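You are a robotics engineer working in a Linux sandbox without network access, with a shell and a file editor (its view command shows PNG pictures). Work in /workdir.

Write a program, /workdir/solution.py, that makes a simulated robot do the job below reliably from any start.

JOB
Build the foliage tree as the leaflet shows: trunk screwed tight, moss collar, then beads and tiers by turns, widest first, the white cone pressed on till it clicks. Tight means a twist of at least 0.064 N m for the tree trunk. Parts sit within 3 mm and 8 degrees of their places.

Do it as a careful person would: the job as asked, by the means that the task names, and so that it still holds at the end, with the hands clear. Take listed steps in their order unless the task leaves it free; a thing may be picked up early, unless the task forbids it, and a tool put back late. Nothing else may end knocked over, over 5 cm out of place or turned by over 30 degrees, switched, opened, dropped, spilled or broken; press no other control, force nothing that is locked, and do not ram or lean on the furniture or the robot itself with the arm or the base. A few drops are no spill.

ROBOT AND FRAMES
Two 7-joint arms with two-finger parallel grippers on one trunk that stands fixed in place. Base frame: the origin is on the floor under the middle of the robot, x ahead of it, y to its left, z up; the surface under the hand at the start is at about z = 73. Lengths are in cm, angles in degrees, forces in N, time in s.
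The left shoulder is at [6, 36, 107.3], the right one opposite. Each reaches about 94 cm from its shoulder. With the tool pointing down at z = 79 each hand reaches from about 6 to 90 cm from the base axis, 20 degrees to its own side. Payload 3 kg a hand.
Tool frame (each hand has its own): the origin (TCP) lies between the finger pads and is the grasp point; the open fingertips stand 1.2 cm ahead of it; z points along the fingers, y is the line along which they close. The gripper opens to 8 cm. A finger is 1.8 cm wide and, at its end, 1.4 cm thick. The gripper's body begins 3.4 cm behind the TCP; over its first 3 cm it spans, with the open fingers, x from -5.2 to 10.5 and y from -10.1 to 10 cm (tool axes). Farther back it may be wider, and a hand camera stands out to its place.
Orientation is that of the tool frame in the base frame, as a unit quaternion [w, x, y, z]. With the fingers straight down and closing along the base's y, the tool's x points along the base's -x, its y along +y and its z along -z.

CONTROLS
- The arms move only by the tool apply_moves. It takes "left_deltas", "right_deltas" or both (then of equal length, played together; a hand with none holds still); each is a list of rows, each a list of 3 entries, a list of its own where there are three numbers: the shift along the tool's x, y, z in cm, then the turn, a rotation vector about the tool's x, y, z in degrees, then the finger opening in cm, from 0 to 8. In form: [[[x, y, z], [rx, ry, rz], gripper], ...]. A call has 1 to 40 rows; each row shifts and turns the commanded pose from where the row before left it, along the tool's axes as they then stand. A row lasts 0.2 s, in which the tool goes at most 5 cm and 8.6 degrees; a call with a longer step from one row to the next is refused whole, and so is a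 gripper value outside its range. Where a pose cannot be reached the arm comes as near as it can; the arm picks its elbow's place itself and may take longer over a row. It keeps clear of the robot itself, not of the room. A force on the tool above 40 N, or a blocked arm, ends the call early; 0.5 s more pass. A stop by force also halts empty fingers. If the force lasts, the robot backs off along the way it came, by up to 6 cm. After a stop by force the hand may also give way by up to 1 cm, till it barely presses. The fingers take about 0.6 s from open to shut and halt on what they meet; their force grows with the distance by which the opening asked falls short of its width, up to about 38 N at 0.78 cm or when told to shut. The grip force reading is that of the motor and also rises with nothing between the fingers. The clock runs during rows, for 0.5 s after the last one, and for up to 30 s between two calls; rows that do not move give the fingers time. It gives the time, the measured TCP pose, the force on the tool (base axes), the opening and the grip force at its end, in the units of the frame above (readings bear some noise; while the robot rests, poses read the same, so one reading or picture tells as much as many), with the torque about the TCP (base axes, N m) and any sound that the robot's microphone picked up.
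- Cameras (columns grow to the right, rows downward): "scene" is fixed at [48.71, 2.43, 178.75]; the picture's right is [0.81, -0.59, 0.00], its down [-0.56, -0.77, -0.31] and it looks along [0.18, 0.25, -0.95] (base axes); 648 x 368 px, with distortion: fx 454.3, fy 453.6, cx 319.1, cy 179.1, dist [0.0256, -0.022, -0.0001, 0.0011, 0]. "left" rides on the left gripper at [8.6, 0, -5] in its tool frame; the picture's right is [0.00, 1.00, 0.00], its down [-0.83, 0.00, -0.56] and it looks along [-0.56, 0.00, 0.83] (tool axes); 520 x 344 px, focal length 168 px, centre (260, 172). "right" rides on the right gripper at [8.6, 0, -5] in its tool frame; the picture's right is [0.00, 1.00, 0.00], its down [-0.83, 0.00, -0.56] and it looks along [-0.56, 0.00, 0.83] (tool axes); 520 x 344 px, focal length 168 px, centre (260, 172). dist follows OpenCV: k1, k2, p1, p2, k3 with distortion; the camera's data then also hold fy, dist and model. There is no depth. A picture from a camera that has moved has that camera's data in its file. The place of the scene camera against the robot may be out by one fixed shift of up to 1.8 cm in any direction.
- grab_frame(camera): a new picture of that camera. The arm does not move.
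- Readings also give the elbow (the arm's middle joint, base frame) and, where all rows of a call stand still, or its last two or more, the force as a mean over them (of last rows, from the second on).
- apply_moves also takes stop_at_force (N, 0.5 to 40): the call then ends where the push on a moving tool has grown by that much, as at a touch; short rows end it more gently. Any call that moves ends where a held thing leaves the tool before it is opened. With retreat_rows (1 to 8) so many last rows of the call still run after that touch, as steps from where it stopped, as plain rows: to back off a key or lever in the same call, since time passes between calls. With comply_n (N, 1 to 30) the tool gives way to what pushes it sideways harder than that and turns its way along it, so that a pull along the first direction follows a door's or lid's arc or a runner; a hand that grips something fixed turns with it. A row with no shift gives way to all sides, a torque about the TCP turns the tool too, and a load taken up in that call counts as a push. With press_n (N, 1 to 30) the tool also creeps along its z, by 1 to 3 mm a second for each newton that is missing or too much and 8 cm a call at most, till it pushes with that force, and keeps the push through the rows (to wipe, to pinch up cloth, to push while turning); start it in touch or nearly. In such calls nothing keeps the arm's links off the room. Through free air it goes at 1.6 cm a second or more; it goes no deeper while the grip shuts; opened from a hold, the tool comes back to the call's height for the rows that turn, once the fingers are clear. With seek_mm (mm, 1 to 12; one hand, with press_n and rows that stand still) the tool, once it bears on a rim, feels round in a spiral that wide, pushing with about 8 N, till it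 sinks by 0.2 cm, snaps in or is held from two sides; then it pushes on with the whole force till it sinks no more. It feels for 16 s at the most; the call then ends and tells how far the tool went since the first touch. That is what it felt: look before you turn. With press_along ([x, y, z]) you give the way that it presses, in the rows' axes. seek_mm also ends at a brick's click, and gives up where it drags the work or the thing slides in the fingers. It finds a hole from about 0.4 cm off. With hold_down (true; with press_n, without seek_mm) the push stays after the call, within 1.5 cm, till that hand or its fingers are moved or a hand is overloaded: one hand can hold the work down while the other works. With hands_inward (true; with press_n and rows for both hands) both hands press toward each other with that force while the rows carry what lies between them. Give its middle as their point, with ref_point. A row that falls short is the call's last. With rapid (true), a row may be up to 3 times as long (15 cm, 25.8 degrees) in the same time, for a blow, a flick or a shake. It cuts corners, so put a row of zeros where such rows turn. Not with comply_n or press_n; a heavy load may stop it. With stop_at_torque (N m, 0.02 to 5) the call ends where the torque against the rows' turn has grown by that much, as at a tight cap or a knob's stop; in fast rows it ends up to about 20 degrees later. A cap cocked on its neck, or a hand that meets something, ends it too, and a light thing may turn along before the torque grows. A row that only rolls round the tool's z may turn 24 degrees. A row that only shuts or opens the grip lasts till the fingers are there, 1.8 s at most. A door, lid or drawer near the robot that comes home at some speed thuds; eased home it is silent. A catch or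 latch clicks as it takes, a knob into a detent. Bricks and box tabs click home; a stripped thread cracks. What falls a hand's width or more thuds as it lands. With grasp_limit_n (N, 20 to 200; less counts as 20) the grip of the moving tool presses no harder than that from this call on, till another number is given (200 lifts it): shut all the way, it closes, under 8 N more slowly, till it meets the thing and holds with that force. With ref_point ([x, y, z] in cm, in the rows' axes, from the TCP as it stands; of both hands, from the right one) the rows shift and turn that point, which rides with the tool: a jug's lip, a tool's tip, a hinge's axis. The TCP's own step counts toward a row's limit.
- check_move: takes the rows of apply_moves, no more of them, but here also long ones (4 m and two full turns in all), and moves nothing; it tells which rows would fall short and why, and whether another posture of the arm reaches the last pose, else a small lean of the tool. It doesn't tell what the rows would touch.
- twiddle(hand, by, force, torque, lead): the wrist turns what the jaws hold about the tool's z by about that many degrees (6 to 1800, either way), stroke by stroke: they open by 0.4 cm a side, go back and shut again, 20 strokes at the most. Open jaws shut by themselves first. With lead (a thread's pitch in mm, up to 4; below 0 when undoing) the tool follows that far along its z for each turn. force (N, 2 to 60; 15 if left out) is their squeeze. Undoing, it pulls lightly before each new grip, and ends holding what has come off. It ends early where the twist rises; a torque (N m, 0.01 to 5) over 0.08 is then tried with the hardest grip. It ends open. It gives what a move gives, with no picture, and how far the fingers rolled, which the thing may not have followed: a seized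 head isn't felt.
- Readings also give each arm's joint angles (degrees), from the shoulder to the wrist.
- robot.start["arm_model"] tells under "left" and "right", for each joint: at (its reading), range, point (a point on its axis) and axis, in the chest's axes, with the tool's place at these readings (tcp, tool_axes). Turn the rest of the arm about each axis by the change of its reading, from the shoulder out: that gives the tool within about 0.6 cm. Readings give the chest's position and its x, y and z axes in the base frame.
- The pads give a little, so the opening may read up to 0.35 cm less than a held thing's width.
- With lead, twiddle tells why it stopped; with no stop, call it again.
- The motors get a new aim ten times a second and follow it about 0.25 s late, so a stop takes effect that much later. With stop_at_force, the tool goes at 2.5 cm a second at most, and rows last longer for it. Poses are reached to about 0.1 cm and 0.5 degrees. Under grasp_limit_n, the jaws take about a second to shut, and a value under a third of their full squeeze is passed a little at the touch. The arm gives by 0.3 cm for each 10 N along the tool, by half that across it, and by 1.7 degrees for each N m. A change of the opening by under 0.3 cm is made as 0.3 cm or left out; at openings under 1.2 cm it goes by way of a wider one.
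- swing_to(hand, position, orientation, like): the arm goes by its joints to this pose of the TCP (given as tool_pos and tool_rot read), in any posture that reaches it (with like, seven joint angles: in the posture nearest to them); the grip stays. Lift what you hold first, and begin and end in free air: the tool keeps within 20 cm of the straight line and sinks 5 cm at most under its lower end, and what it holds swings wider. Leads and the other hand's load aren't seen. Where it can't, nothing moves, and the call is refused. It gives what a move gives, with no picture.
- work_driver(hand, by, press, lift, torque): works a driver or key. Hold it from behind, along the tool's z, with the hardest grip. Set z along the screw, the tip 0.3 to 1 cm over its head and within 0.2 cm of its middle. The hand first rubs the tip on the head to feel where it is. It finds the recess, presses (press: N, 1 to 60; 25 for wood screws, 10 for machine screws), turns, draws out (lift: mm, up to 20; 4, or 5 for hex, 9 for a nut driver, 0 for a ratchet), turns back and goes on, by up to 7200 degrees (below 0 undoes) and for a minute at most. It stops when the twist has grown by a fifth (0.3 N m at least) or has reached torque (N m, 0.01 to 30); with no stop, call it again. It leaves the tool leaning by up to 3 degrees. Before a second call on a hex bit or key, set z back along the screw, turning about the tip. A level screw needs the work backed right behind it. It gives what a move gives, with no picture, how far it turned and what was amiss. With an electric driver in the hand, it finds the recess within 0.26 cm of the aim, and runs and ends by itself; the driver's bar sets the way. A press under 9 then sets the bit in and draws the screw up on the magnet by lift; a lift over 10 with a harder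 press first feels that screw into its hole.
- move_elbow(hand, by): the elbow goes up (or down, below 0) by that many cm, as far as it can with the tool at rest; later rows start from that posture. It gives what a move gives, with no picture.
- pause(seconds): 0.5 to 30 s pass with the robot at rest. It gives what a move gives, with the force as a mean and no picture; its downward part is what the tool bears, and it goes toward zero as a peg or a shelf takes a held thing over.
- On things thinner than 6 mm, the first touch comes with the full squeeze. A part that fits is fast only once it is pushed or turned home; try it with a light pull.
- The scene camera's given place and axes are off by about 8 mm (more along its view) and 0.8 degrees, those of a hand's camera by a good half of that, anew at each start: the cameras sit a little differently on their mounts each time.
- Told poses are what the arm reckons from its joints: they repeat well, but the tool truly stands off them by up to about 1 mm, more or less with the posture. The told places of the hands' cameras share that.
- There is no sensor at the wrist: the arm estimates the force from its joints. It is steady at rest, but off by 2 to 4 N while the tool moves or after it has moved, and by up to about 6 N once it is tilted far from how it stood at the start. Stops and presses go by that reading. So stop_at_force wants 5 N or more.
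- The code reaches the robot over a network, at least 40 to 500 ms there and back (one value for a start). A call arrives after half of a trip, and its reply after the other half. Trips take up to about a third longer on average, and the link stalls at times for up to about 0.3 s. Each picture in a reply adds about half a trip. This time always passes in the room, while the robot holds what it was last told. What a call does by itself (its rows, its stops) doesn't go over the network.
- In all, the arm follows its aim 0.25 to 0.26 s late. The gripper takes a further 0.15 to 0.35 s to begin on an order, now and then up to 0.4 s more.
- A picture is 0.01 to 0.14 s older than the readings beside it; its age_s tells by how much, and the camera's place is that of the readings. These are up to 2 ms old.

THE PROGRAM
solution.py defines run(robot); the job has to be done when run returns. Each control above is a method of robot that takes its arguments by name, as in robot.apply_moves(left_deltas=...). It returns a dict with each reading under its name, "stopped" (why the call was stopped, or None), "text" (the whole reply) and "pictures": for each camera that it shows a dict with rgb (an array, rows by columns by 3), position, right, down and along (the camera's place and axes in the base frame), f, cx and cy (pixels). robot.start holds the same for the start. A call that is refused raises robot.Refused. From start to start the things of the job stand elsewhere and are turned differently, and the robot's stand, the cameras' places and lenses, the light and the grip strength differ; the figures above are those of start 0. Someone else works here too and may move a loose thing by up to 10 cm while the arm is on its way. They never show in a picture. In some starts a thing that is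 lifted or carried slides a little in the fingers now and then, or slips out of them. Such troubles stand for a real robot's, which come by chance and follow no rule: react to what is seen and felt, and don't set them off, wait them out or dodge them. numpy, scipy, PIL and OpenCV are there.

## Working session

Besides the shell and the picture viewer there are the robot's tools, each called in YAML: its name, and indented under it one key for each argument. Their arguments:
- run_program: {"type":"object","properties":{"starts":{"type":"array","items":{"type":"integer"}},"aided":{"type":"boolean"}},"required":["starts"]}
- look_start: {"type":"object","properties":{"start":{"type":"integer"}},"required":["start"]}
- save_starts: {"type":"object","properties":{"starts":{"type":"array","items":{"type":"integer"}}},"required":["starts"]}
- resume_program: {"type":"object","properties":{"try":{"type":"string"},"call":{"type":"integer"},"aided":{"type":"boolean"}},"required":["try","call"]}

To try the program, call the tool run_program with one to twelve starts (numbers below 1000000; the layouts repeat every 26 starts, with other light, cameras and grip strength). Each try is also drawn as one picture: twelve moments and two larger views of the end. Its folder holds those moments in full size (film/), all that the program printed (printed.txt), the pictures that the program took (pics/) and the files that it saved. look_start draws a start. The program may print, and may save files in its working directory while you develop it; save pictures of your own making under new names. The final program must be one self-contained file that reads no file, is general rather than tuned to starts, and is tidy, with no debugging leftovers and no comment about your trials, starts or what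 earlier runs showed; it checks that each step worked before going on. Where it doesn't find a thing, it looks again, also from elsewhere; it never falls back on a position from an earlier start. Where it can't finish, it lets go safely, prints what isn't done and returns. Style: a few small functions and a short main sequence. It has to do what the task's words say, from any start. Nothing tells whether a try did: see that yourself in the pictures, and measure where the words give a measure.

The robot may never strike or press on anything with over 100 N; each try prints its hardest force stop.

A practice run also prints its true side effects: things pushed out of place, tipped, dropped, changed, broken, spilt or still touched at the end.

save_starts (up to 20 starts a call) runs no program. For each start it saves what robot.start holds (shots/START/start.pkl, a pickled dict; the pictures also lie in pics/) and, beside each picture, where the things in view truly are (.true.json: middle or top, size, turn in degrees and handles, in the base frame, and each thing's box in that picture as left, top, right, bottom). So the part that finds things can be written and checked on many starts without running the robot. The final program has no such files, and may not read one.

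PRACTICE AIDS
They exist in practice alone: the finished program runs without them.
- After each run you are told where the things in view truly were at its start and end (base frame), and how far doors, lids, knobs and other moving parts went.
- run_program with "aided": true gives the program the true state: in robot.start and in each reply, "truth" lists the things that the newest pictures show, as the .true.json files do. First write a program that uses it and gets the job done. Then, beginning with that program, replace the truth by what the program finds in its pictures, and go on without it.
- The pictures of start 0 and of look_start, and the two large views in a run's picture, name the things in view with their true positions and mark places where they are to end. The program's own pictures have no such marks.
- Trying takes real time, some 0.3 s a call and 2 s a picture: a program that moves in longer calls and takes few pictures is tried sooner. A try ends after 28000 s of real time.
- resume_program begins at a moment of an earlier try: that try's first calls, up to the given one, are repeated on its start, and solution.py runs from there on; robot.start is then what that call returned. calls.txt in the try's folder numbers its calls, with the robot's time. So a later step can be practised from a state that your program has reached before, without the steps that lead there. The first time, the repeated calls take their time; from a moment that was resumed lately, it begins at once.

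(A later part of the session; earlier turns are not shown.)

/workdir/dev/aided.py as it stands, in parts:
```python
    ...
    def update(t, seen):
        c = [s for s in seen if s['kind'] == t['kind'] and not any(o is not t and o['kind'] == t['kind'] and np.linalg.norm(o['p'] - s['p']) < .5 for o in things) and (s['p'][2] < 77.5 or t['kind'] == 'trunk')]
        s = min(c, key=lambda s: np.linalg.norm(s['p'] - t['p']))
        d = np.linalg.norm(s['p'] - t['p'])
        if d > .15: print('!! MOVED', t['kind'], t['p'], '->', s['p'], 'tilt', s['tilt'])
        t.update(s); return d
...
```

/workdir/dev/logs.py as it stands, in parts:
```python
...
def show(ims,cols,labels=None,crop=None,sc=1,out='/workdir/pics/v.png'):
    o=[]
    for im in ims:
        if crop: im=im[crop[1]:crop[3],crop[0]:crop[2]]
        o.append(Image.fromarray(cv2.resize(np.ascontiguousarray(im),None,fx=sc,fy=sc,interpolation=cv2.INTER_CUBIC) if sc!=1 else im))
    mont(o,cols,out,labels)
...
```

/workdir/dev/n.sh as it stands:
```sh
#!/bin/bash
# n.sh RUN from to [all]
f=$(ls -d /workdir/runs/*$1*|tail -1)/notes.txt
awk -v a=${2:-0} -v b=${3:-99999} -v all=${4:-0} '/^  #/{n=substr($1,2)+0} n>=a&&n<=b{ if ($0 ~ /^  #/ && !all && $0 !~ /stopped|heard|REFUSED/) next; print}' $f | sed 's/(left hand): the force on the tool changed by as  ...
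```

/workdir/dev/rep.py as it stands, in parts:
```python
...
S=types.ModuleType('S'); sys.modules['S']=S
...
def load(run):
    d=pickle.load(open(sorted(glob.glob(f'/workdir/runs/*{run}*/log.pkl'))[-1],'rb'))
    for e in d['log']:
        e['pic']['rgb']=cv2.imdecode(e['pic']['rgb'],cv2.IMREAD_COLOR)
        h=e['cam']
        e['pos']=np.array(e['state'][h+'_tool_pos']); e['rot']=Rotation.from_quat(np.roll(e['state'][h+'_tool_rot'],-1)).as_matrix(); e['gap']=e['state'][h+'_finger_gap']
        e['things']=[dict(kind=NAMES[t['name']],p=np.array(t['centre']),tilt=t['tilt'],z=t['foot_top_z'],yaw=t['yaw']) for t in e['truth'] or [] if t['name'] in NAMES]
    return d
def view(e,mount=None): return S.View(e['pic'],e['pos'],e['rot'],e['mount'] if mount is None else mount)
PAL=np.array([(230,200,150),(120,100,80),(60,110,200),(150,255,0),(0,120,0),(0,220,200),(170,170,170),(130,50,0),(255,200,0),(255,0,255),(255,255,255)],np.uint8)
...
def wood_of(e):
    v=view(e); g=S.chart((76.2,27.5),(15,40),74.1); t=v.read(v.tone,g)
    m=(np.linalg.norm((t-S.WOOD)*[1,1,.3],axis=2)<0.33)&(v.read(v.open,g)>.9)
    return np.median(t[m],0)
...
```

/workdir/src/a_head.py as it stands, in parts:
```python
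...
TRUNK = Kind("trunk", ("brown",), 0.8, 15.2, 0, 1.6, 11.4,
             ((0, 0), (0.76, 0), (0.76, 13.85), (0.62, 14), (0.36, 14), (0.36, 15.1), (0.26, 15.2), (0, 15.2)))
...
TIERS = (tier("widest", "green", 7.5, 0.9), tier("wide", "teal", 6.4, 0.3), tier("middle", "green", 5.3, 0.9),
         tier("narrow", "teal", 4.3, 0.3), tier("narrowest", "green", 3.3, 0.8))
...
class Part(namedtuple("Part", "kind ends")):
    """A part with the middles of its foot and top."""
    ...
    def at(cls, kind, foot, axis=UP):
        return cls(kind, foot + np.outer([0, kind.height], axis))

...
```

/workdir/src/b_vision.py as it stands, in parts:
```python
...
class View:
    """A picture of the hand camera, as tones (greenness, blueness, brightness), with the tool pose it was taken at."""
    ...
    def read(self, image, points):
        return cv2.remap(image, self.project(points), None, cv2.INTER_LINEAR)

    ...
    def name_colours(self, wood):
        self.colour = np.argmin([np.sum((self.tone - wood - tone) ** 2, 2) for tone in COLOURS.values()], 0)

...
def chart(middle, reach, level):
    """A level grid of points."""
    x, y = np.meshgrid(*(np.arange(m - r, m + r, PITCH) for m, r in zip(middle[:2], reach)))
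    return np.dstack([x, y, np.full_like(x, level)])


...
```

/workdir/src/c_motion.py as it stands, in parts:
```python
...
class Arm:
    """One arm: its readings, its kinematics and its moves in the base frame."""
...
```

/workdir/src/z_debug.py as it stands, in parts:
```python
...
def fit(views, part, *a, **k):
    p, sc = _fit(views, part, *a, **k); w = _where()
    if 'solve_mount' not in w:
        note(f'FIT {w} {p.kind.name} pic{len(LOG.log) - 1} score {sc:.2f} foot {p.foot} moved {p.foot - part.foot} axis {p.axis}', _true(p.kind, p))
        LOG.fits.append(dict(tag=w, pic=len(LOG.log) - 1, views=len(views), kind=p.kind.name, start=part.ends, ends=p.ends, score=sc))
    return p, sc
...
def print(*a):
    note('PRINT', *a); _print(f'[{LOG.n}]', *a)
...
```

View /workdir/pics/v.png

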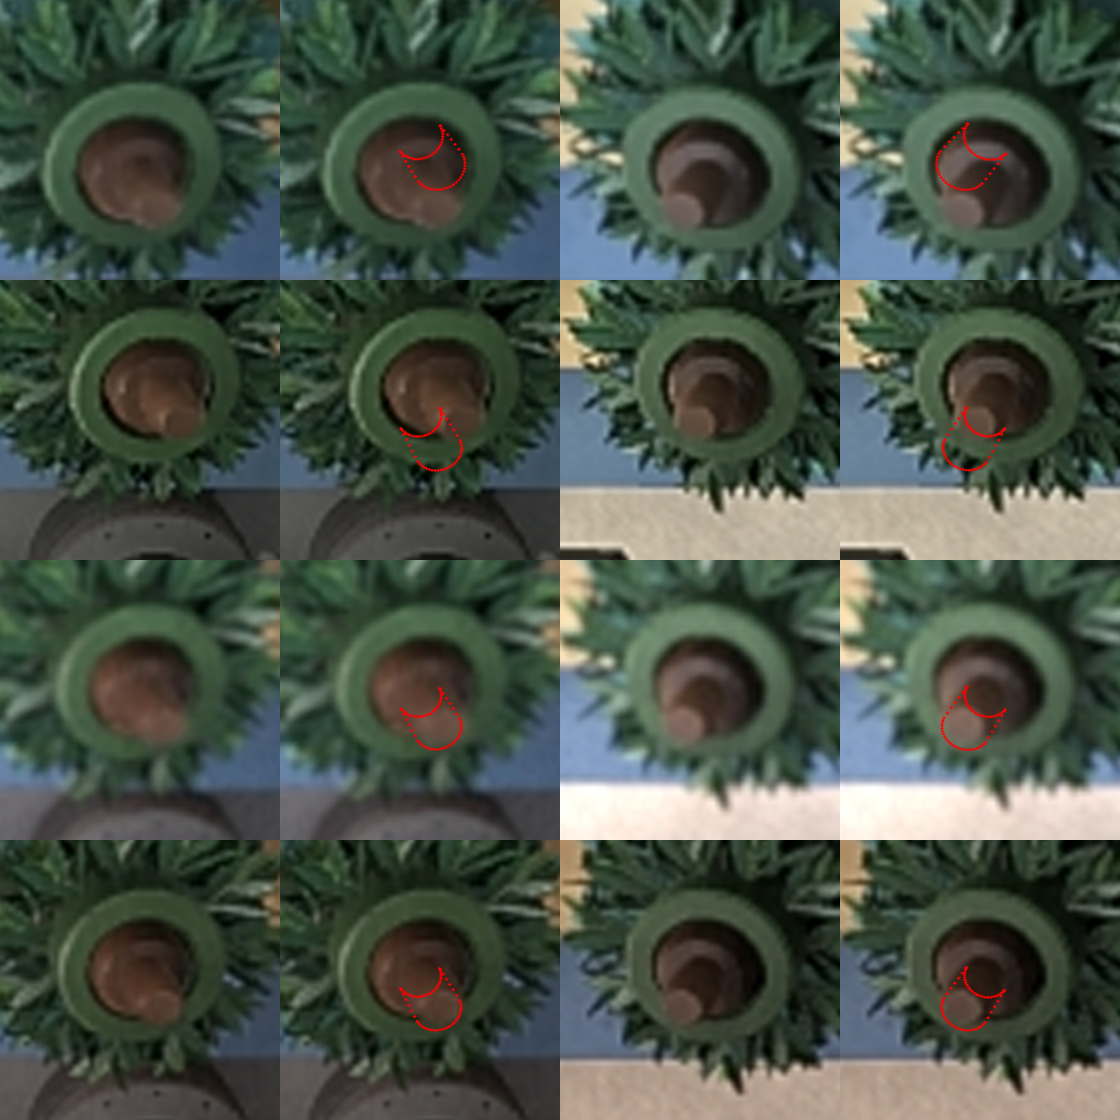

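```bash
cd /workdir/dev && cat > moves.py <<'E'
import pickle,glob,sys,numpy as np
np.set_printoptions(precision=1,suppress=True)
for f in sorted(glob.glob(f'/workdir/runs/{sys.argv[1]}*/log.pkl')):
    d=pickle.load(open(f,'rb')); known=[]; print(f.split('/')[-2]); last=0
    for e in d['log']:
        for t in e['truth'] or []:
            if 'board' in t['name'] or 'leaf' in t['name']: continue
            p=np.array(t['centre']); same=[k for k in known if k['name']==t['name']]
            k=min(same,key=lambda k:np.linalg.norm(k['p']-p)) if same else None
            if k is not None and np.linalg.norm(k['p']-p)<0.6 and abs(k['tilt']-t['tilt'])<15: k.update(n=e['n'],p=p); continue
            if e['n']>20 and not(np.linalg.norm(p[:2]-[67.7,27.5])<1 and t['tilt']<10 ) and not (e['held'] and 'stand' in e['tag']):
                print('   ',e['n'],e['tag'][:22],t['name'],p,'tilt',t['tilt'],*(('from',k['p'],'last seen',k['n']) if k is not None and 'bead' not in t['name'] else ()))
            if k is not None and 'bead' not in t['name']: k.update(p=p,tilt=t['tilt'],n=e['n'])
            else: known.append(dict(name=t['name'],p=p,tilt=t['tilt'],n=e['n']))
E
python moves.py 018 | cut -c1-150 | awk '/^018/{c=0} c++<16'
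```

```text
018_start0
    83 survey/look_down spacer bead [64.5  5.5 74.7] tilt 0
    118 survey/look_down spacer bead [64.5 57.9 74.7] tilt 0
    153 survey/look_down spacer bead [64.6 -2.1 74.7] tilt 0
    188 survey/look_down white cone topper [67.4 -8.3 76.2] tilt 0 from [85.4 30.5 76.2] last seen 171
    411 examine/look_closely bud posy [70.2 95.8 80.6] tilt 0
    796 examine/look_closely narrowest tier [70.4 44.4 75.2] tilt 0 from [69.2 50.  75.2] last seen 792
018_start1
    84 survey/look_down spacer bead [65.4 57.7 74.7] tilt 0
    117 survey/look_down spacer bead [65.4  3.8 74.7] tilt 0
    152 survey/look_down spacer bead [68.4 63.9 74.7] tilt 0
    187 survey/look_down white cone topper [65.4 -3.6 76.2] tilt 0 from [85.4 30.5 76.2] last seen 170
    222 survey/look_down tree trunk [68.9 26.9 85.7] tilt 0 from [67.7 16.  81.7] last seen 205
    453 examine/look_closely white cone topper [66.7 -6.3 75.1] tilt 90 from [65.4 -3.6 76.2] last seen 450
018_start113
    84 survey/look_down spacer bead [64.9 57.2 74.7] tilt 0
    119 survey/look_down spacer bead [64.9  4.9 74.7] tilt 0
    152 survey/look_down spacer bead [67.9 63.3 74.7] tilt 0
    187 survey/look_down white cone topper [64.9 -2.7 76.2] tilt 0 from [85.4 30.5 76.2] last seen 170
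018_start114
    88 survey/look_down spacer bead [65.   4.5 74.7] tilt 0
    117 survey/look_down spacer bead [66.3 56.9 74.7] tilt 0
    150 survey/look_down spacer bead [69.6 63.  74.7] tilt 0
    183 survey/look_down white cone topper [64.9 -3.  76.2] tilt 0 from [85.4 30.5 76.2] last seen 168
    296 inspect/look_closely moss collar [73.2 17.  74.6] tilt 0 from [67.2 40.  74.6] last seen 275
    405 examine/look_closely bud posy [70.2 95.8 80.6] tilt 0
    454 examine/look_closely white cone topper [65.2 -4.6 76.4] tilt 41 from [64.9 -3.  76.2] last seen 451
    459 fetch/take white cone topper [63.9 -5.8 75.1] tilt 95 from [65.2 -4.6 76.4] last seen 454
    784 examine/look_closely marble vase stand [ 81.5 101.8  74.6] tilt 0
018_start115
    81 survey/look_down spacer bead [64.4  5.4 74.7] tilt 0
    91 examine/look_closely spacer bead [87.2 35.6 74.7] tilt 0
    114 survey/look_down spacer bead [64.4 57.9 74.7] tilt 0
    127 examine/look_closely white cone topper [84.  27.8 75.1] tilt 95 from [85.4 30.5 76.2] last seen 124
    151 survey/look_down spacer bead [81.  41.8 76.1] tilt 28
    186 survey/look_down white cone topper [64.5 -2.2 75.1] tilt 90 from [84.  27.8 75.1] last seen 169
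    364 examine/look_closely bud posy [70.2 95.8 80.6] tilt 0
    793 inspect/look_closely spacer bead [80.3 41.6 76.2] tilt 31
018_start117
    84 survey/look_down spacer bead [66.2 58.7 74.7] tilt 0
    119 survey/look_down spacer bead [66.2  0.1 74.7] tilt 0
    129 examine/look_closely narrow tier [85.7 37.3 74.9] tilt 0 from [79.7 42.7 74.9] last seen 125
    152 survey/look_down spacer bead [70.8 64.6 74.7] tilt 0
    185 survey/look_down white cone topper [66.3 -7.2 76.2] tilt 0 from [85.4 30.5 76.2] last seen 170
    367 examine/look_closely bud posy [70.2 95.8 80.6] tilt 0
    514 examine/look_closely white cone topper [66.2 -8.6 76.4] tilt 35 from [66.3 -7.2 76.2] last seen 511
    519 fetch/take white cone topper [ 63.6 -10.1  75.1] tilt 95 from [66.2 -8.6 76.4] last seen 514
    697 examine/look_closely marble vase stand [ 81.5 101.8  74.6] tilt 0
    951 inspect/look_closely white cone topper [62.8 -9.7 75.1] tilt 95 from [ 63.5 -10.   75.1] last seen 919
    1008 inspect/look_closely white cone topper [62.2 -9.5 75.1] tilt 95 from [62.8 -9.7 75.1] last seen 976
    1131 inspect/look_closely white cone topper [61.9 -8.8 75.1] tilt 90 from [62.2 -9.5 75.1] last seen 1033
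018_start118
    84 survey/look_down spacer bead [65.1 58.4 74.7] tilt 0
    121 survey/look_down spacer bead [65.   4.4 74.7] tilt 0
    158 survey/look_down spacer bead [65.  -3.2 74.7] tilt 0
    193 survey/look_down white cone topper [71.  -6.2 76.2] tilt 0 from [85.4 30.5 76.2] last seen 176
    381 examine/look_closely bud posy [70.2 95.8 80.6] tilt 0
018_start119
    84 survey/look_down spacer bead [65.2  4.8 74.7] tilt 0
    119 survey/look_down spacer bead [64.9 57.  74.7] tilt 0
    129 examine/look_closely narrow tier [85.9 41.3 74.9] tilt 0 from [79.7 42.7 74.9] last seen 125
    154 survey/look_down spacer bead [64.9 64.6 74.7] tilt 0
    185 survey/look_down white cone topper [55.8 -6.3 74. ] tilt 95 from [85.4 30.5 76.2] last seen 172
    377 examine/look_closely bud posy [70.2 95.8 80.6] tilt 0
    720 examine/look_closely marble vase stand [ 81.5 101.8  74.6] tilt 0
018_start2
    24 calibrate moss collar [71.5 35.8 74.6] tilt 0 from [67.2 40.  74.6] last seen 21
    163 survey/look_down spacer bead [65.4 57.6 74.7] tilt 0
    196 survey/look_down spacer bead [65.4  3.5 74.7] tilt 0
    231 survey/look_down spacer bead [65.3 65.  74.7] tilt 0
    266 survey/look_down white cone topper [65.4 -3.9 76.2] tilt 0 from [85.4 30.5 76.2] last seen 249
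    301 survey/look_down tree trunk [78.6 17.1 74.9] tilt 90 from [67.7 16.  81.7] last seen 284
018_start3
    30 calibrate moss collar [71.9 37.6 74.6] tilt 0 from [67.2 40.  74.6] last seen 27
    130 survey/look_down spacer bead [65.1 57.7 74.7] tilt 0
    163 survey/look_down spacer bead [65.1  3.8 74.7] tilt 0
    198 survey/look_down spacer bead [68.  63.8 74.7] tilt 0
    233 survey/look_down white cone topper [65.  -3.8 76.2] tilt 0 from [85.4 30.5 76.2] last seen 216
    362 inspect/look_closely moss collar [67.7 27.6 92. ] tilt 27 from [71.9 37.6 74.6] last seen 333
018_start4
    83 survey/look_down spacer bead [66.1 58.6 74.7] tilt 0
    116 survey/look_down spacer bead [66.1  0.  74.7] tilt 0
    145 survey/look_down spacer bead [77.  14.6 75.2] tilt 25
    215 survey/look_down white cone topper [66.   7.5 76.2] tilt 0 from [85.4 30.6 76.2] last seen 198
018_start5
    86 survey/look_down spacer bead [65.3  4.  74.7] tilt 0
    121 survey/look_down spacer bead [65.4 -3.4 74.7] tilt 0
    156 survey/look_down spacer bead [71.3 -6.6 74.7] tilt 0
    191 survey/look_down white cone topper [78.6 35.4 75.1] tilt 90 from [85.4 30.5 76.2] last seen 174
```

```bash
cd /workdir/dev && cat > t21.py <<'E'
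from rep import *
import collections
rng=np.random.default_rng(0); R=collections.defaultdict(list)
for run in ['017_start116']+['018_start%d'%i for i in (0,1,113,114,117,118,119)]:
    d=load(run); L=d['log']; cnt=collections.Counter()
    for f in d['fits']:
        e=L[f['pic']]
        if 'sight' in f['tag'] and e['done']>=9 and cnt[e['done']]<2:
            cnt[e['done']]+=1
            b=[t for t in e['things'] if t['kind'] in('trunk',)] or [t for t in e['things'] if t['kind']=='base']
            b=b[0]['p']; vs=[view(L[f['pic']-1]),view(e)]
            for _ in range(2):
              st=np.r_[b[:2]+rng.normal(0,.2,2),e['floor']+4]
              for lev in (11.5,12.6,13.2,13.6,'hub'):
                if lev=='hub':
                    if e['done']<11: continue
                    p,s=S.fit(vs,S.Part.at(S.TIERS[4],st+12.55*S.UP),1.2*S.LEVEL)
                else: p,s=S.fit(vs,S.Part.at(S.TRUNK,st),1.2*S.LEVEL,profile=((0.76,lev),)+S.TRUNK.profile[2:])
                R[e['done'],lev].append((np.linalg.norm((p.foot-b)[:2]),s))
for k in sorted(R,key=str):
    a=np.array(R[k]); print(k,len(a),'err mean %.2f max %.2f'%(a[:,0].mean(),a[:,0].max()),'score min %.2f'%a[:,1].min())
E
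python t21.py
```

```text
(10, 11.5) 16 err mean 0.28 max 0.37 score min 0.60
(10, 12.6) 16 err mean 0.24 max 0.31 score min 0.64
(10, 13.2) 16 err mean 0.15 max 0.26 score min 0.68
(10, 13.6) 16 err mean 0.12 max 0.21 score min 0.71
(11, 'hub') 18 err mean 0.08 max 0.16 score min 0.64
(11, 11.5) 18 err mean 0.17 max 0.25 score min 0.61
(11, 12.6) 18 err mean 0.11 max 0.17 score min 0.69
(11, 13.2) 18 err mean 0.08 max 0.12 score min 0.67
(11, 13.6) 18 err mean 0.10 max 0.17 score min 0.64
(9, 11.5) 16 err mean 0.06 max 0.14 score min 0.83
(9, 12.6) 16 err mean 0.06 max 0.14 score min 0.80
(9, 13.2) 16 err mean 0.06 max 0.14 score min 0.77
(9, 13.6) 16 err mean 0.07 max 0.14 score min 0.73
```

```bash
cd /workdir && W=330 dev/n.sh 018_start5 338 395 | cut -c1-330; echo; W=200 dev/n.sh 018_start3 338 376 1 | grep -v pause; grep -h SURVEY runs/018_start119/notes.txt | sed -n '6p;20,23p' | cut -c1-330; grep -h STRAY runs/018_start119/notes.txt | head -3 | cut -c1-200; grep CHOOSE runs/018_start115/notes.txt | sed -n 3,4p
```

```text
PRINT TEST DROP bead [67.76 27.82 99.54]
  #341 725s apply fetch/mount_part/carry [67.82, 27.82, 101.08] gap 3.77 F [1.3, -0.9, 3.0] q [9, 29, -2, 83, 0, 88, -4] heard: thud
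PRINT Setback: test drop
FIT inspect/sight_trunk trunk pic66 score 0.79 foot [67.68 27.44 78.16] moved [-0. -0.  0.] axis [0. 0. 1.] err [-0.02  0.04] top 0.06 tilt 0
INSPECTED done 3 base [67.68 27.44]
SURVEY done=3 pic69 base(67.7,27.5):0.74 widest ti(79.2,11.2):0.24 wide tier(83.5,-3.0):0.62 middle ti(81.5,11.7):0.48 narrow ti(79.5,42.0):0.38 narrowest(69.2,49.7):0.47 bead(71.2,-6.5):0.76 bead(65.5,-3.3):0.74 bead(72.2,3.2):0.49 bead(65.2,4.0):0.49 white con(77.2,35.5):0.51
STRAY [] widest ti(67.7,24.2):0.03 widest ti(67.2,23.7):0.03 widest ti(66.7,23.7):0.03 widest ti(75.0,35.5):0.03 widest ti(75.5,35.0):0.03
PRINT Setback: the widest tier is not in sight
FIT inspect/sight_trunk trunk pic71 score 0.79 foot [67.67 27.43 78.16] moved [-0.01 -0.    0.  ] axis [0. 0. 1.] err [-0.03  0.03] top 0.06 tilt 0
INSPECTED done 3 base [67.67 27.43]
SURVEY done=3 pic74 base(67.7,27.7):0.73 widest ti(79.2,11.5):0.25 wide tier(83.5,-3.0):0.61 middle ti(81.5,11.5):0.49 narrow ti(79.0,42.5):0.38 narrowest(69.2,50.0):0.55 bead(65.5,-3.3):0.73 bead(71.2,-6.5):0.69 bead(72.2,3.2):0.47 bead(65.2,4.0):0.47 white con(77.2,35.7):0.76
STRAY [] widest ti(64.2,27.7):0.03 widest ti(64.5,26.0):0.03 widest ti(74.2,36.2):0.03 widest ti(74.5,36.0):0.03 widest ti(74.7,33.7):0.03
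PRINT Setback: the widest tier is not in sight

  #338 760s apply fetch/mount_part/carry [71.89, 37.45, 103.13] gap 5.04 F [1.2, 0.1, -1.4] q [-22, 36, 25, 75, -2, 89, 37] 
  #339 762s swing fetch/mount_part/carry [67.65, 27.47, 103.13] gap 5.04 F [0.8, 1.0, -1.2] q [6, 28, 2, 82, 2, 90, 7] 
  #340 763s apply fetch/mount_part/carry [67.71, 27.87, 101.1] gap 5.01 F [0.8, -0.2, -0.5] q [5, 29, 2, 84, 1, 86, 7] 
PRINT TEST DROP moss collar [67.73 27.88 99.46]
  #341 764s apply fetch/mount_part/carry [67.71, 27.85, 101.11] gap 6.62 F [0.8, -0.1, -0.6] q [5, 29, 2, 84, 1, 86, 7] 
  #344 767s apply fetch/mount_part/carry [67.7, 27.87, 103.02] gap 6.62 F [0.6, 0.2, -1.2] q [5, 28, 2, 83, 1, 89, 7] 
  #345 768s apply fetch/mount_part/carry [67.68, 27.86, 103.06] gap 0.0 F [0.8, 0.3, -0.8] q [5, 28, 2, 83, 1, 89, 7] 
PRINT Setback: test drop
  #346 770s apply recover/release [67.68, 27.86, 103.06] gap 6.79 F [0.6, 0.2, -0.8] q [5, 28, 2, 83, 1, 89, 7] 
  #347 771s apply recover/release [67.68, 27.86, 103.17] gap 6.79 F [0.8, 0.1, -0.8] q [5, 28, 2, 83, 1, 89, 7] 
  #348 772s swing free_tip/straddle [67.67, 27.5, 103.12] gap 6.79 F [-0.1, -0.6, -0.1] q [6, 15, 2, 105, -1, 61, 8] 
  #349 775s apply free_tip/straddle [67.76, 27.46, 98.08] gap 7.59 F [0.2, 0.2, 0.3] q [6, 18, 2, 108, 0, 54, 8] 
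  #351 776s apply free_tip/straddle [67.66, 27.54, 98.12] gap 7.59 F [0.9, -0.4, -0.6] q [6, 18, 2, 108, 0, 53, 8] 
  #353 781s apply free_tip/straddle [67.68, 27.49, 93.63] gap 7.59 F [0.2, -0.1, 0.2] q [6, 22, 2, 110, 0, 48, 8] 
  #354 782s apply free_tip [67.7, 27.45, 93.64] gap 4.53 F [0.9, -2.0, 0.7] q [6, 22, 2, 110, 0, 48, 8] 
  #355 783s apply free_tip [67.7, 27.5, 93.63] gap 6.83 F [0.5, -0.2, 0.0] q [6, 22, 2, 110, 0, 48, 8] 
  #356 784s apply free_tip/release [67.7, 27.49, 93.63] gap 8.0 F [0.5, 0.0, -0.1] q [6, 22, 2, 110, 0, 48, 8] 
  #357 785s apply free_tip/release [67.69, 27.49, 99.66] gap 8.0 F [0.1, -1.0, -1.5] q [6, 17, 2, 108, 0, 55, 8] 
  #358 786s apply inspect/look_closely [67.7, 27.5, 103.07] gap 8.0 F [1.0, -0.9, -0.9] q [6, 15, 2, 105, 0, 60, 8] 
  #359 791s swing inspect/look_closely [66.64, 31.52, 103.16] gap 8.0 F [1.5, -1.2, -0.1] q [0, 6, 5, 122, -3, 37, -174] 
  #360 794s apply inspect/look_closely [66.65, 31.44, 97.18] gap 8.0 F [0.5, -0.1, 1.3] q [4, 11, 0, 124, -2, 30, -174] 
  #363 799s apply inspect/look_closely [66.59, 23.52, 97.15] gap 8.0 F [-0.3, -0.5, 0.9] q [10, 13, 2, 122, -7, 30, -162] 
FIT inspect/sight_trunk trunk pic69 score 0.57 foot [67.58 27.68 78.12] moved [-0.11  0.19  0.  ] axis [0. 0. 1.] err [-0.12  0.18] top 0.02 tilt 0
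INSPECTED done 1 base [67.58 27.68]
  #366 801s apply survey/look_down [66.64, 23.52, 103.19] gap 8.0 F [1.5, 0.9, -0.7] q [9, 8, 3, 119, -6, 38, -164] 
  #367 802s swing survey/look_down [64.95, 28.25, 103.14] gap 8.0 F [1.6, -1.3, 0.0] q [7, 1, 0, 134, -13, 15, -161] 
  #370 805s swing survey/look_down [65.01, 44.69, 103.14] gap 8.0 F [1.9, -3.2, 1.0] q [-2, 2, -7, 134, -5, 14, -172] 
  #373 808s swing survey/look_down [64.99, 12.02, 103.15] gap 8.0 F [1.1, -1.6, 0.9] q [8, 8, 14, 123, -33, 24, -131] 
SURVEY done=1 pic72 base(67.8,27.8):0.76 widest ti(82.5,57.5):0.53 wide tier(83.8,-3.0):0.62 middle ti(81.5,11.5):0.52 narrow ti(79.2,42.5):0.50 narrowest(69.5,50.0):0.66 moss coll(68.5,8.5):0.18 bead
STRAY [] moss coll(67.5,24.8):0.20 moss coll(67.5,24.8):0.19 moss coll(67.5,24.8):0.19
PRINT Setback: the moss collar is not in sight
  #376 812s apply recover/release [65.01, 11.89, 103.16] gap 8.0 F [0.6, -1.4, 1.3] q [8, 9, 14, 123, -33, 24, -131] 
SURVEY done=0 pic39 base(68.0,27.8):0.86 trunk(67.8,16.0):0.59 widest ti(82.8,57.5):0.56 wide tier(83.5,-3.0):0.61 middle ti(81.5,11.3):0.49 narrow ti(85.5,41.0):0.49 narrowest(69.5,50.0):0.64 moss coll(67.3,40.0):0.87 bead(65.3,4.8):0.76 bead(70.3,9.0):0.75 bead(65.0,57.0):0.72 bead(65.0,64.5):0.71 bead(72.3,3.0):0.68 white con
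SURVEY done=12 pic146 widest ti(67.8,28.3):0.64 white con(66.0,-13.7):0.00
SURVEY done=12 pic151 widest ti(68.0,27.8):0.62 white con(53.5,-20.5):0.22
SURVEY done=12 pic156 widest ti(67.8,28.0):0.61 white con(54.0,0.5):0.25
SURVEY done=12 pic161 widest ti(67.8,28.3):0.63 white con(66.0,-13.7):0.00
STRAY [] white con(72.0,18.0):0.00 white con(65.3,20.5):0.00 white con(66.5,24.8):0.00 white con(66.5,24.8):0.00 white con(68.0,22.5):0.00 white con(73.0,21.3):0.00 white con(73.5,21.8):0.00 white con
STRAY [] white con(66.5,16.3):0.00 white con(66.5,16.3):0.00 white con(66.5,16.3):0.00 white con(66.5,16.3):0.00 white con(66.5,16.3):0.00 white con(70.3,33.0):0.00 white con(72.8,32.5):0.00 white con
STRAY [] white con(62.0,25.0):0.00 white con(61.8,21.3):0.00 white con(62.5,24.8):0.00 white con(72.3,23.3):0.00 white con(61.5,23.8):0.00 white con(65.0,24.0):0.00 white con(63.8,25.3):0.00 white con
CHOOSE bead [87.17 35.55 74.1 ] -> [64.36 -2.11 74.1 ] room 2.4 z [ 0.43 -0.48 -0.77] q [-14.  41.  14.  75.  33.  44. 107.]
CHOOSE white cone [84.23 29.84 75.15] -> [66.12 -3.26 75.15] room 1.7 z [ 0.02  0.17 -0.98] q [  9.  56.  -6.  39.  -5.  85. -90.]
```

```bash
cd /workdir/dev && cat > t24.py <<'E'
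from rep import *
ims=[];lab=[]
def add(run,n,k=0):
    L=load(run)['log']; i=next(i for i,e in enumerate(L) if e['n']>=n)+k; ims.append(L[i]['pic']['rgb']); lab.append(f"{run} {i} {L[i]['n']} {L[i]['tag']}")
add('018_start5',358);add('018_start5',368);add('018_start3',358);add('018_start119',805,1);add('018_start119',843,1);add('018_start115',150)
show(ims,2,lab)
E
python t24.py
```

```text
(no output)
```

View /workdir/pics/v.png

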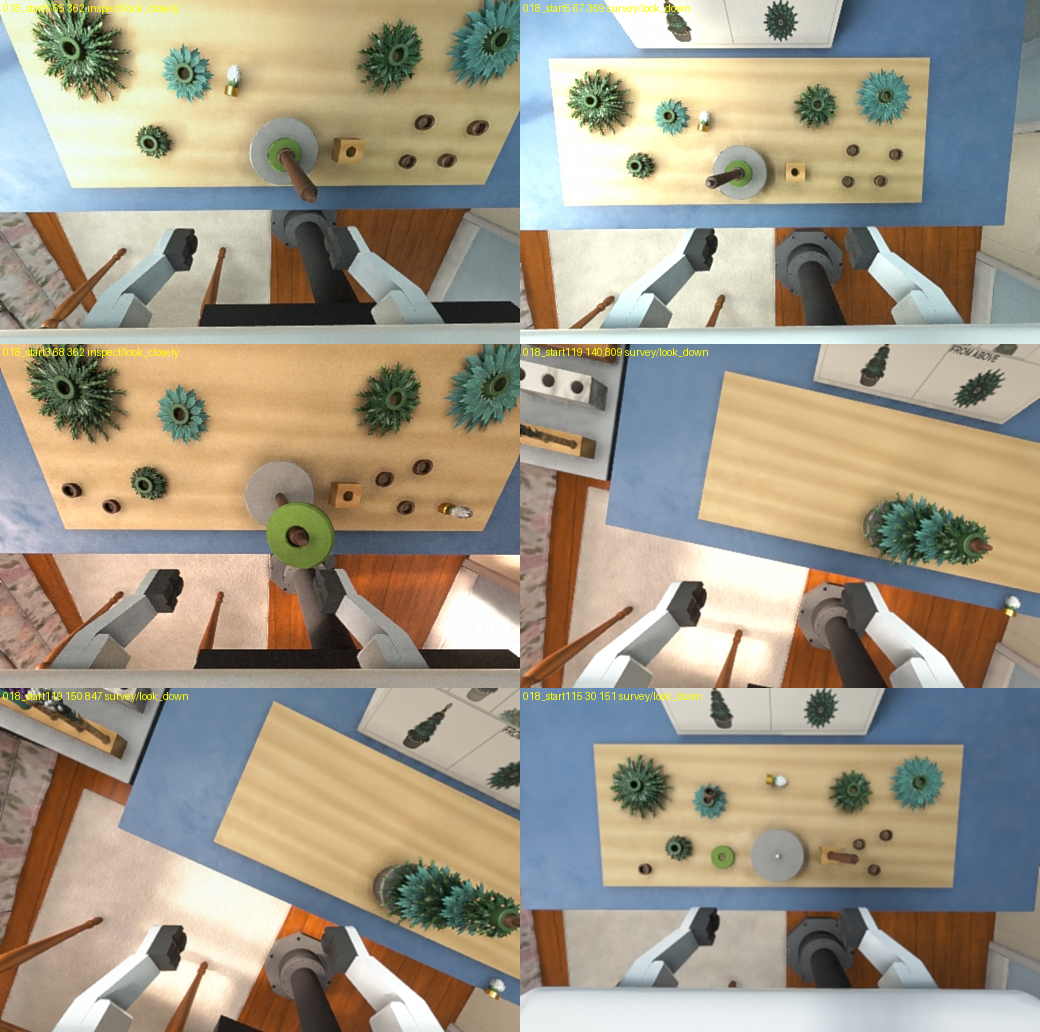

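```bash
cd /workdir/dev && for r in ../runs/018_*; do echo -n "$(basename $r): "; grep SURVEY $r/notes.txt | head -6 | python -c "
import sys,re,collections
d=collections.defaultdict(list)
for l in sys.stdin:
    for n,s in re.findall(r'([a-z][a-z ]+)\([-0-9.,]+\):(-?[0-9.]+)',l): d[n.strip()].append(float(s))
print(*[f'{k[:8]} {min(v):.2f}' for k,v in d.items()],sep=' | ')"; done
cat > t25.py <<'E'
from rep import *
ims=[];lab=[]
for run,ii in (('018_start5',(67,68)),('018_start4',(2,)),):
    d=load(run); L=d['log']; w=wood_of(L[1]); print(w)
    for i in ii:
        v=view(L[i]); v.name_colours(w); ims+=[L[i]['pic']['rgb'][:230],PAL[v.colour][:230]]
show(ims,2)
E
python t25.py
```

```text
018_start0: base 0.82 | trunk 0.51 | widest t 0.52 | wide tie 0.61 | middle t 0.47 | narrow t 0.44 | narrowes 0.56 | moss col 0.69 | bead 0.32 | white co 0.26
018_start1: base 0.88 | trunk 0.58 | widest t 0.51 | wide tie 0.65 | middle t 0.46 | narrow t 0.54 | narrowes 0.65 | moss col 0.84 | bead 0.51 | white co 0.40
018_start113: base 0.86 | trunk 0.57 | widest t 0.54 | wide tie 0.62 | middle t 0.49 | narrow t 0.47 | narrowes 0.62 | moss col 0.84 | bead 0.39 | white co 0.38
018_start114: base 0.86 | trunk 0.56 | widest t 0.55 | wide tie 0.63 | middle t 0.48 | narrow t 0.50 | narrowes 0.65 | moss col 0.87 | bead 0.49 | white co 0.41
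018_start115: base 0.81 | trunk 0.53 | widest t 0.50 | wide tie 0.61 | middle t 0.45 | narrow t 0.35 | narrowes 0.54 | moss col 0.65 | bead 0.11 | white co 0.23
018_start117: base 0.83 | trunk 0.61 | widest t 0.51 | wide tie 0.66 | middle t 0.44 | narrow t 0.54 | narrowes 0.66 | moss col 0.87 | bead 0.40 | white co 0.44
018_start118: base 0.85 | trunk 0.58 | widest t 0.53 | wide tie 0.65 | middle t 0.47 | narrow t 0.52 | narrowes 0.66 | moss col 0.85 | bead 0.49 | white co 0.46
018_start119: base 0.82 | trunk 0.57 | widest t 0.55 | wide tie 0.61 | middle t 0.49 | narrow t 0.48 | narrowes 0.64 | moss col 0.84 | bead 0.60 | white co 0.00
018_start2: base 0.79 | trunk 0.59 | widest t 0.44 | wide tie 0.68 | middle t 0.41 | narrow t 0.55 | narrowes 0.67 | moss col 0.84 | bead 0.48 | white co 0.47
018_start3: base 0.85 | trunk 0.57 | widest t 0.54 | wide tie 0.60 | middle t 0.49 | narrow t 0.49 | narrowes 0.66 | moss col 0.88 | bead 0.48 | white co 0.41
018_start4: base 0.85 | trunk 0.56 | widest t 0.51 | wide tie 0.63 | middle t 0.43 | narrow t 0.47 | narrowes 0.60 | moss col 0.75 | bead 0.17 | white co 0.30
018_start5: base 0.85 | trunk 0.62 | widest t 0.23 | wide tie 0.61 | middle t 0.47 | narrow t 0.37 | narrowes 0.46 | moss col 0.85 | bead 0.37 | white co 0.54
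[-0.27 -0.28  2.64]
[-0.35 -0.27  2.61]
```

View /workdir/pics/v.png

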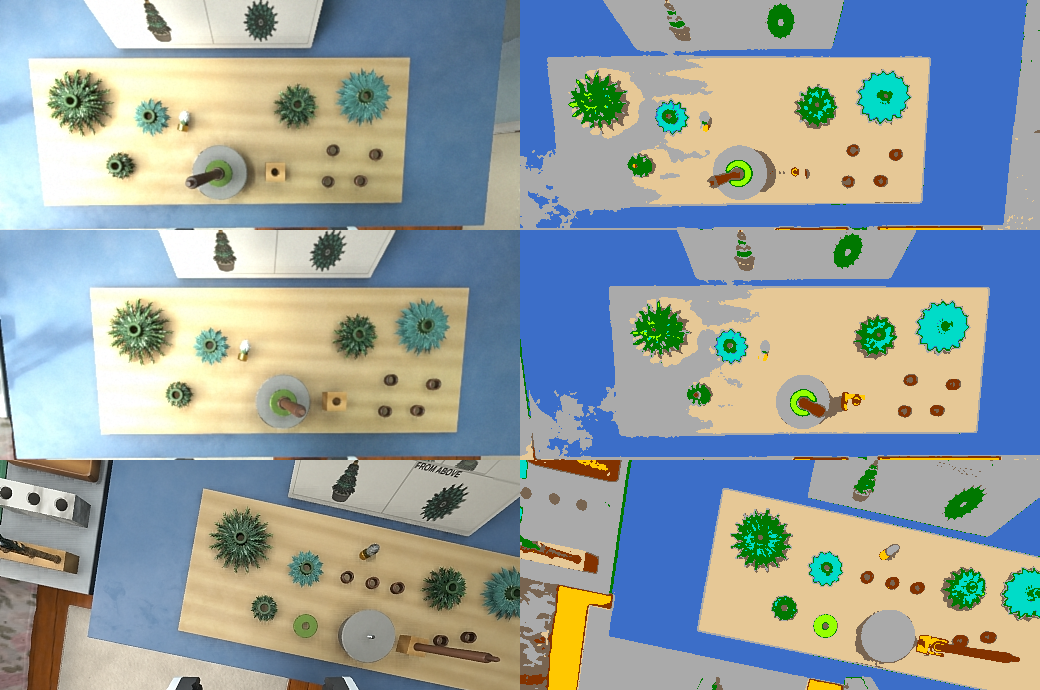

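save_starts:
  starts: [200,201,202,203,204,205,206,207,208,209,210,211,212,213,214,215,216,217,218,219]

```text
shots/200: start.pkl, pics/000_scene.true.json, pics/000_right.true.json, pics/000_left.true.json
shots/201: start.pkl, pics/000_scene.true.json, pics/000_right.true.json, pics/000_left.true.json
shots/202: start.pkl, pics/000_scene.true.json, pics/000_right.true.json, pics/000_left.true.json
shots/203: start.pkl, pics/000_scene.true.json, pics/000_right.true.json, pics/000_left.true.json
shots/204: start.pkl, pics/000_scene.true.json, pics/000_right.true.json, pics/000_left.true.json
shots/205: start.pkl, pics/000_scene.true.json, pics/000_right.true.json, pics/000_left.true.json
shots/206: start.pkl, pics/000_scene.true.json, pics/000_right.true.json, pics/000_left.true.json
shots/207: start.pkl, pics/000_scene.true.json, pics/000_right.true.json, pics/000_left.true.json
shots/208: start.pkl, pics/000_scene.true.json, pics/000_right.true.json, pics/000_left.true.json
shots/209: start.pkl, pics/000_scene.true.json, pics/000_right.true.json, pics/000_left.true.json
shots/210: start.pkl, pics/000_scene.true.json, pics/000_right.true.json, pics/000_left.true.json
shots/211: start.pkl, pics/000_scene.true.json, pics/000_right.true.json, pics/000_left.true.json
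shots/212: start.pkl, pics/000_scene.true.json, pics/000_right.true.json, pics/000_left.true.json
shots/213: start.pkl, pics/000_scene.true.json, pics/000_right.true.json, pics/000_left.true.json
shots/214: start.pkl, pics/000_scene.true.json, pics/000_right.true.json, pics/000_left.true.json
shots/215: start.pkl, pics/000_scene.true.json, pics/000_right.true.json, pics/000_left.true.json
shots/216: start.pkl, pics/000_scene.true.json, pics/000_right.true.json, pics/000_left.true.json
shots/217: start.pkl, pics/000_scene.true.json, pics/000_right.true.json, pics/000_left.true.json
shots/218: start.pkl, pics/000_scene.true.json, pics/000_right.true.json, pics/000_left.true.json
shots/219: start.pkl, pics/000_scene.true.json, pics/000_right.true.json, pics/000_left.true.json
```

save_starts:
  starts: [220,221,222,223,224,225,226,227,228,229,230,231,232,233,234,235,236,237,238,239]

```text
shots/220: start.pkl, pics/000_scene.true.json, pics/000_right.true.json, pics/000_left.true.json
shots/221: start.pkl, pics/000_scene.true.json, pics/000_right.true.json, pics/000_left.true.json
shots/222: start.pkl, pics/000_scene.true.json, pics/000_right.true.json, pics/000_left.true.json
shots/223: start.pkl, pics/000_scene.true.json, pics/000_right.true.json, pics/000_left.true.json
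shots/224: start.pkl, pics/000_scene.true.json, pics/000_right.true.json, pics/000_left.true.json
shots/225: start.pkl, pics/000_scene.true.json, pics/000_right.true.json, pics/000_left.true.json
shots/226: start.pkl, pics/000_scene.true.json, pics/000_right.true.json, pics/000_left.true.json
shots/227: start.pkl, pics/000_scene.true.json, pics/000_right.true.json, pics/000_left.true.json
shots/228: start.pkl, pics/000_scene.true.json, pics/000_right.true.json, pics/000_left.true.json
shots/229: start.pkl, pics/000_scene.true.json, pics/000_right.true.json, pics/000_left.true.json
shots/230: start.pkl, pics/000_scene.true.json, pics/000_right.true.json, pics/000_left.true.json
shots/231: start.pkl, pics/000_scene.true.json, pics/000_right.true.json, pics/000_left.true.json
shots/232: start.pkl, pics/000_scene.true.json, pics/000_right.true.json, pics/000_left.true.json
shots/233: start.pkl, pics/000_scene.true.json, pics/000_right.true.json, pics/000_left.true.json
shots/234: start.pkl, pics/000_scene.true.json, pics/000_right.true.json, pics/000_left.true.json
shots/235: start.pkl, pics/000_scene.true.json, pics/000_right.true.json, pics/000_left.true.json
shots/236: start.pkl, pics/000_scene.true.json, pics/000_right.true.json, pics/000_left.true.json
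shots/237: start.pkl, pics/000_scene.true.json, pics/000_right.true.json, pics/000_left.true.json
shots/238: start.pkl, pics/000_scene.true.json, pics/000_right.true.json, pics/000_left.true.json
shots/239: start.pkl, pics/000_scene.true.json, pics/000_right.true.json, pics/000_left.true.json
```

save_starts:
  starts: [240,241,242,243,244,245,246,247,248,249,250,251,252,253,254,255,256,257,258,259]

```text
shots/240: start.pkl, pics/000_scene.true.json, pics/000_right.true.json, pics/000_left.true.json
shots/241: start.pkl, pics/000_scene.true.json, pics/000_right.true.json, pics/000_left.true.json
shots/242: start.pkl, pics/000_scene.true.json, pics/000_right.true.json, pics/000_left.true.json
shots/243: start.pkl, pics/000_scene.true.json, pics/000_right.true.json, pics/000_left.true.json
shots/244: start.pkl, pics/000_scene.true.json, pics/000_right.true.json, pics/000_left.true.json
shots/245: start.pkl, pics/000_scene.true.json, pics/000_right.true.json, pics/000_left.true.json
shots/246: start.pkl, pics/000_scene.true.json, pics/000_right.true.json, pics/000_left.true.json
shots/247: start.pkl, pics/000_scene.true.json, pics/000_right.true.json, pics/000_left.true.json
shots/248: start.pkl, pics/000_scene.true.json, pics/000_right.true.json, pics/000_left.true.json
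shots/249: start.pkl, pics/000_scene.true.json, pics/000_right.true.json, pics/000_left.true.json
shots/250: start.pkl, pics/000_scene.true.json, pics/000_right.true.json, pics/000_left.true.json
shots/251: start.pkl, pics/000_scene.true.json, pics/000_right.true.json, pics/000_left.true.json
shots/252: start.pkl, pics/000_scene.true.json, pics/000_right.true.json, pics/000_left.true.json
shots/253: start.pkl, pics/000_scene.true.json, pics/000_right.true.json, pics/000_left.true.json
shots/254: start.pkl, pics/000_scene.true.json, pics/000_right.true.json, pics/000_left.true.json
shots/255: start.pkl, pics/000_scene.true.json, pics/000_right.true.json, pics/000_left.true.json
shots/256: start.pkl, pics/000_scene.true.json, pics/000_right.true.json, pics/000_left.true.json
shots/257: start.pkl, pics/000_scene.true.json, pics/000_right.true.json, pics/000_left.true.json
shots/258: start.pkl, pics/000_scene.true.json, pics/000_right.true.json, pics/000_left.true.json
shots/259: start.pkl, pics/000_scene.true.json, pics/000_right.true.json, pics/000_left.true.json
```

```bash
cd /workdir/dev && grep -h BOARD ../runs/018_*/notes.txt; cat > t26.py <<'E'
from rep import *
import os
R=[]
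for n in sorted(map(int,os.listdir('../shots'))):
    st=pickle.load(open(f'../shots/{n}/start.pkl','rb')); r=types.SimpleNamespace(start=st); a=S.Arm(r,'left')
    v=S.View(st['pictures']['left'],a.pos,a.rot,a.mount); g=S.chart((76.2,27.5),(14,39),74.1); t=v.read(v.tone,g); ok=v.read(v.open,g)>.9
    m=ok&(t[...,2]>np.percentile(t[ok][:,2],35))
    far=np.linalg.norm((t-S.WOOD)*[1,1,.3],axis=2)
    R.append((np.mean(far[m]>0.33),n,np.median(t[m],0),np.percentile(t[m][:,2],[2,98]),ok.mean(),st['pictures']['left']['rgb']))
R.sort(key=lambda r:-r[0])
for r in R[:16]: print(r[1],'%.2f'%r[0],r[2],r[3],'%.2f'%r[4])
A=np.array([r[2] for r in R]); print(A.min(0),A.max(0))
show([r[5][:240] for r in R[:12]],3,[str(r[1]) for r in R[:12]])
E
python t26.py
```

```text
BOARD [75.52 26.86  0.  ] [15.5  39.62] [1. 0. 0.] [-0.26 -0.26  2.69]
BOARD [76.38 28.36  0.  ] [15.88 40.38] [1. 0. 0.] [-0.37 -0.28  2.61]
BOARD [75.82 27.72  0.  ] [15.83 40.44] [ 1.   -0.01  0.  ] [-0.39 -0.25  2.62]
BOARD [75.99 27.49  0.  ] [15.88 40.62] [1. 0. 0.] [-0.54 -0.31  2.51]
BOARD [75.36 26.89  0.  ] [15.38 39.38] [1. 0. 0.] [-0.36 -0.26  2.6 ]
BOARD [77.24 27.75  0.  ] [16.12 41.38] [1. 0. 0.] [-0.28 -0.22  2.61]
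BOARD [76.   27.36  0.  ] [15.75 40.37] [1. 0. 0.] [-0.37 -0.32  2.57]
BOARD [75.92 27.56  0.  ] [16.25 41.36] [ 1.   -0.01  0.  ] [-0.44 -0.3   2.65]
BOARD [76.36 27.99  0.  ] [16.12 41.38] [1. 0. 0.] [-0.42 -0.32  2.6 ]
BOARD [76.   28.25  0.  ] [16. 41.] [1. 0. 0.] [-0.61 -0.32  2.56]
BOARD [75.49 27.5   0.  ] [15.25 39.5 ] [1. 0. 0.] [-0.35 -0.27  2.63]
BOARD [76.22 19.44  0.  ] [15.79 32.13] [1.   0.01 0.  ] [-0.27 -0.28  2.64]
206 0.50 [-0.04 -0.25  2.73] [2.62 2.79] 0.50
10 0.36 [-0.63 -0.38  2.65] [2.56 2.75] 1.00
230 0.33 [-0.63 -0.36  2.62] [2.55 2.69] 0.79
5 0.31 [-0.23 -0.28  2.65] [2.59 2.79] 0.90
226 0.29 [-0.22 -0.26  2.73] [2.68 2.79] 0.77
9 0.23 [-0.28 -0.31  2.72] [2.67 2.79] 0.87
24 0.21 [-0.22 -0.2   2.71] [2.66 2.79] 0.49
219 0.20 [-0.17 -0.27  2.72] [2.67 2.79] 0.84
239 0.20 [-0.14 -0.2   2.7 ] [2.65 2.79] 0.74
223 0.17 [-0.13 -0.19  2.66] [2.61 2.75] 0.51
205 0.17 [-0.17 -0.22  2.58] [2.54 2.7 ] 0.35
256 0.16 [-0.24 -0.18  2.71] [2.67 2.79] 0.39
233 0.14 [-0.44 -0.28  2.62] [2.51 2.74] 0.68
208 0.14 [-0.45 -0.31  2.57] [2.54 2.69] 0.38
15 0.14 [-0.41 -0.32  2.53] [2.49 2.65] 0.39
203 0.13 [-0.37 -0.31  2.54] [2.5  2.65] 0.35
[-0.63 -0.38  2.46] [-0.04 -0.18  2.73]
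```

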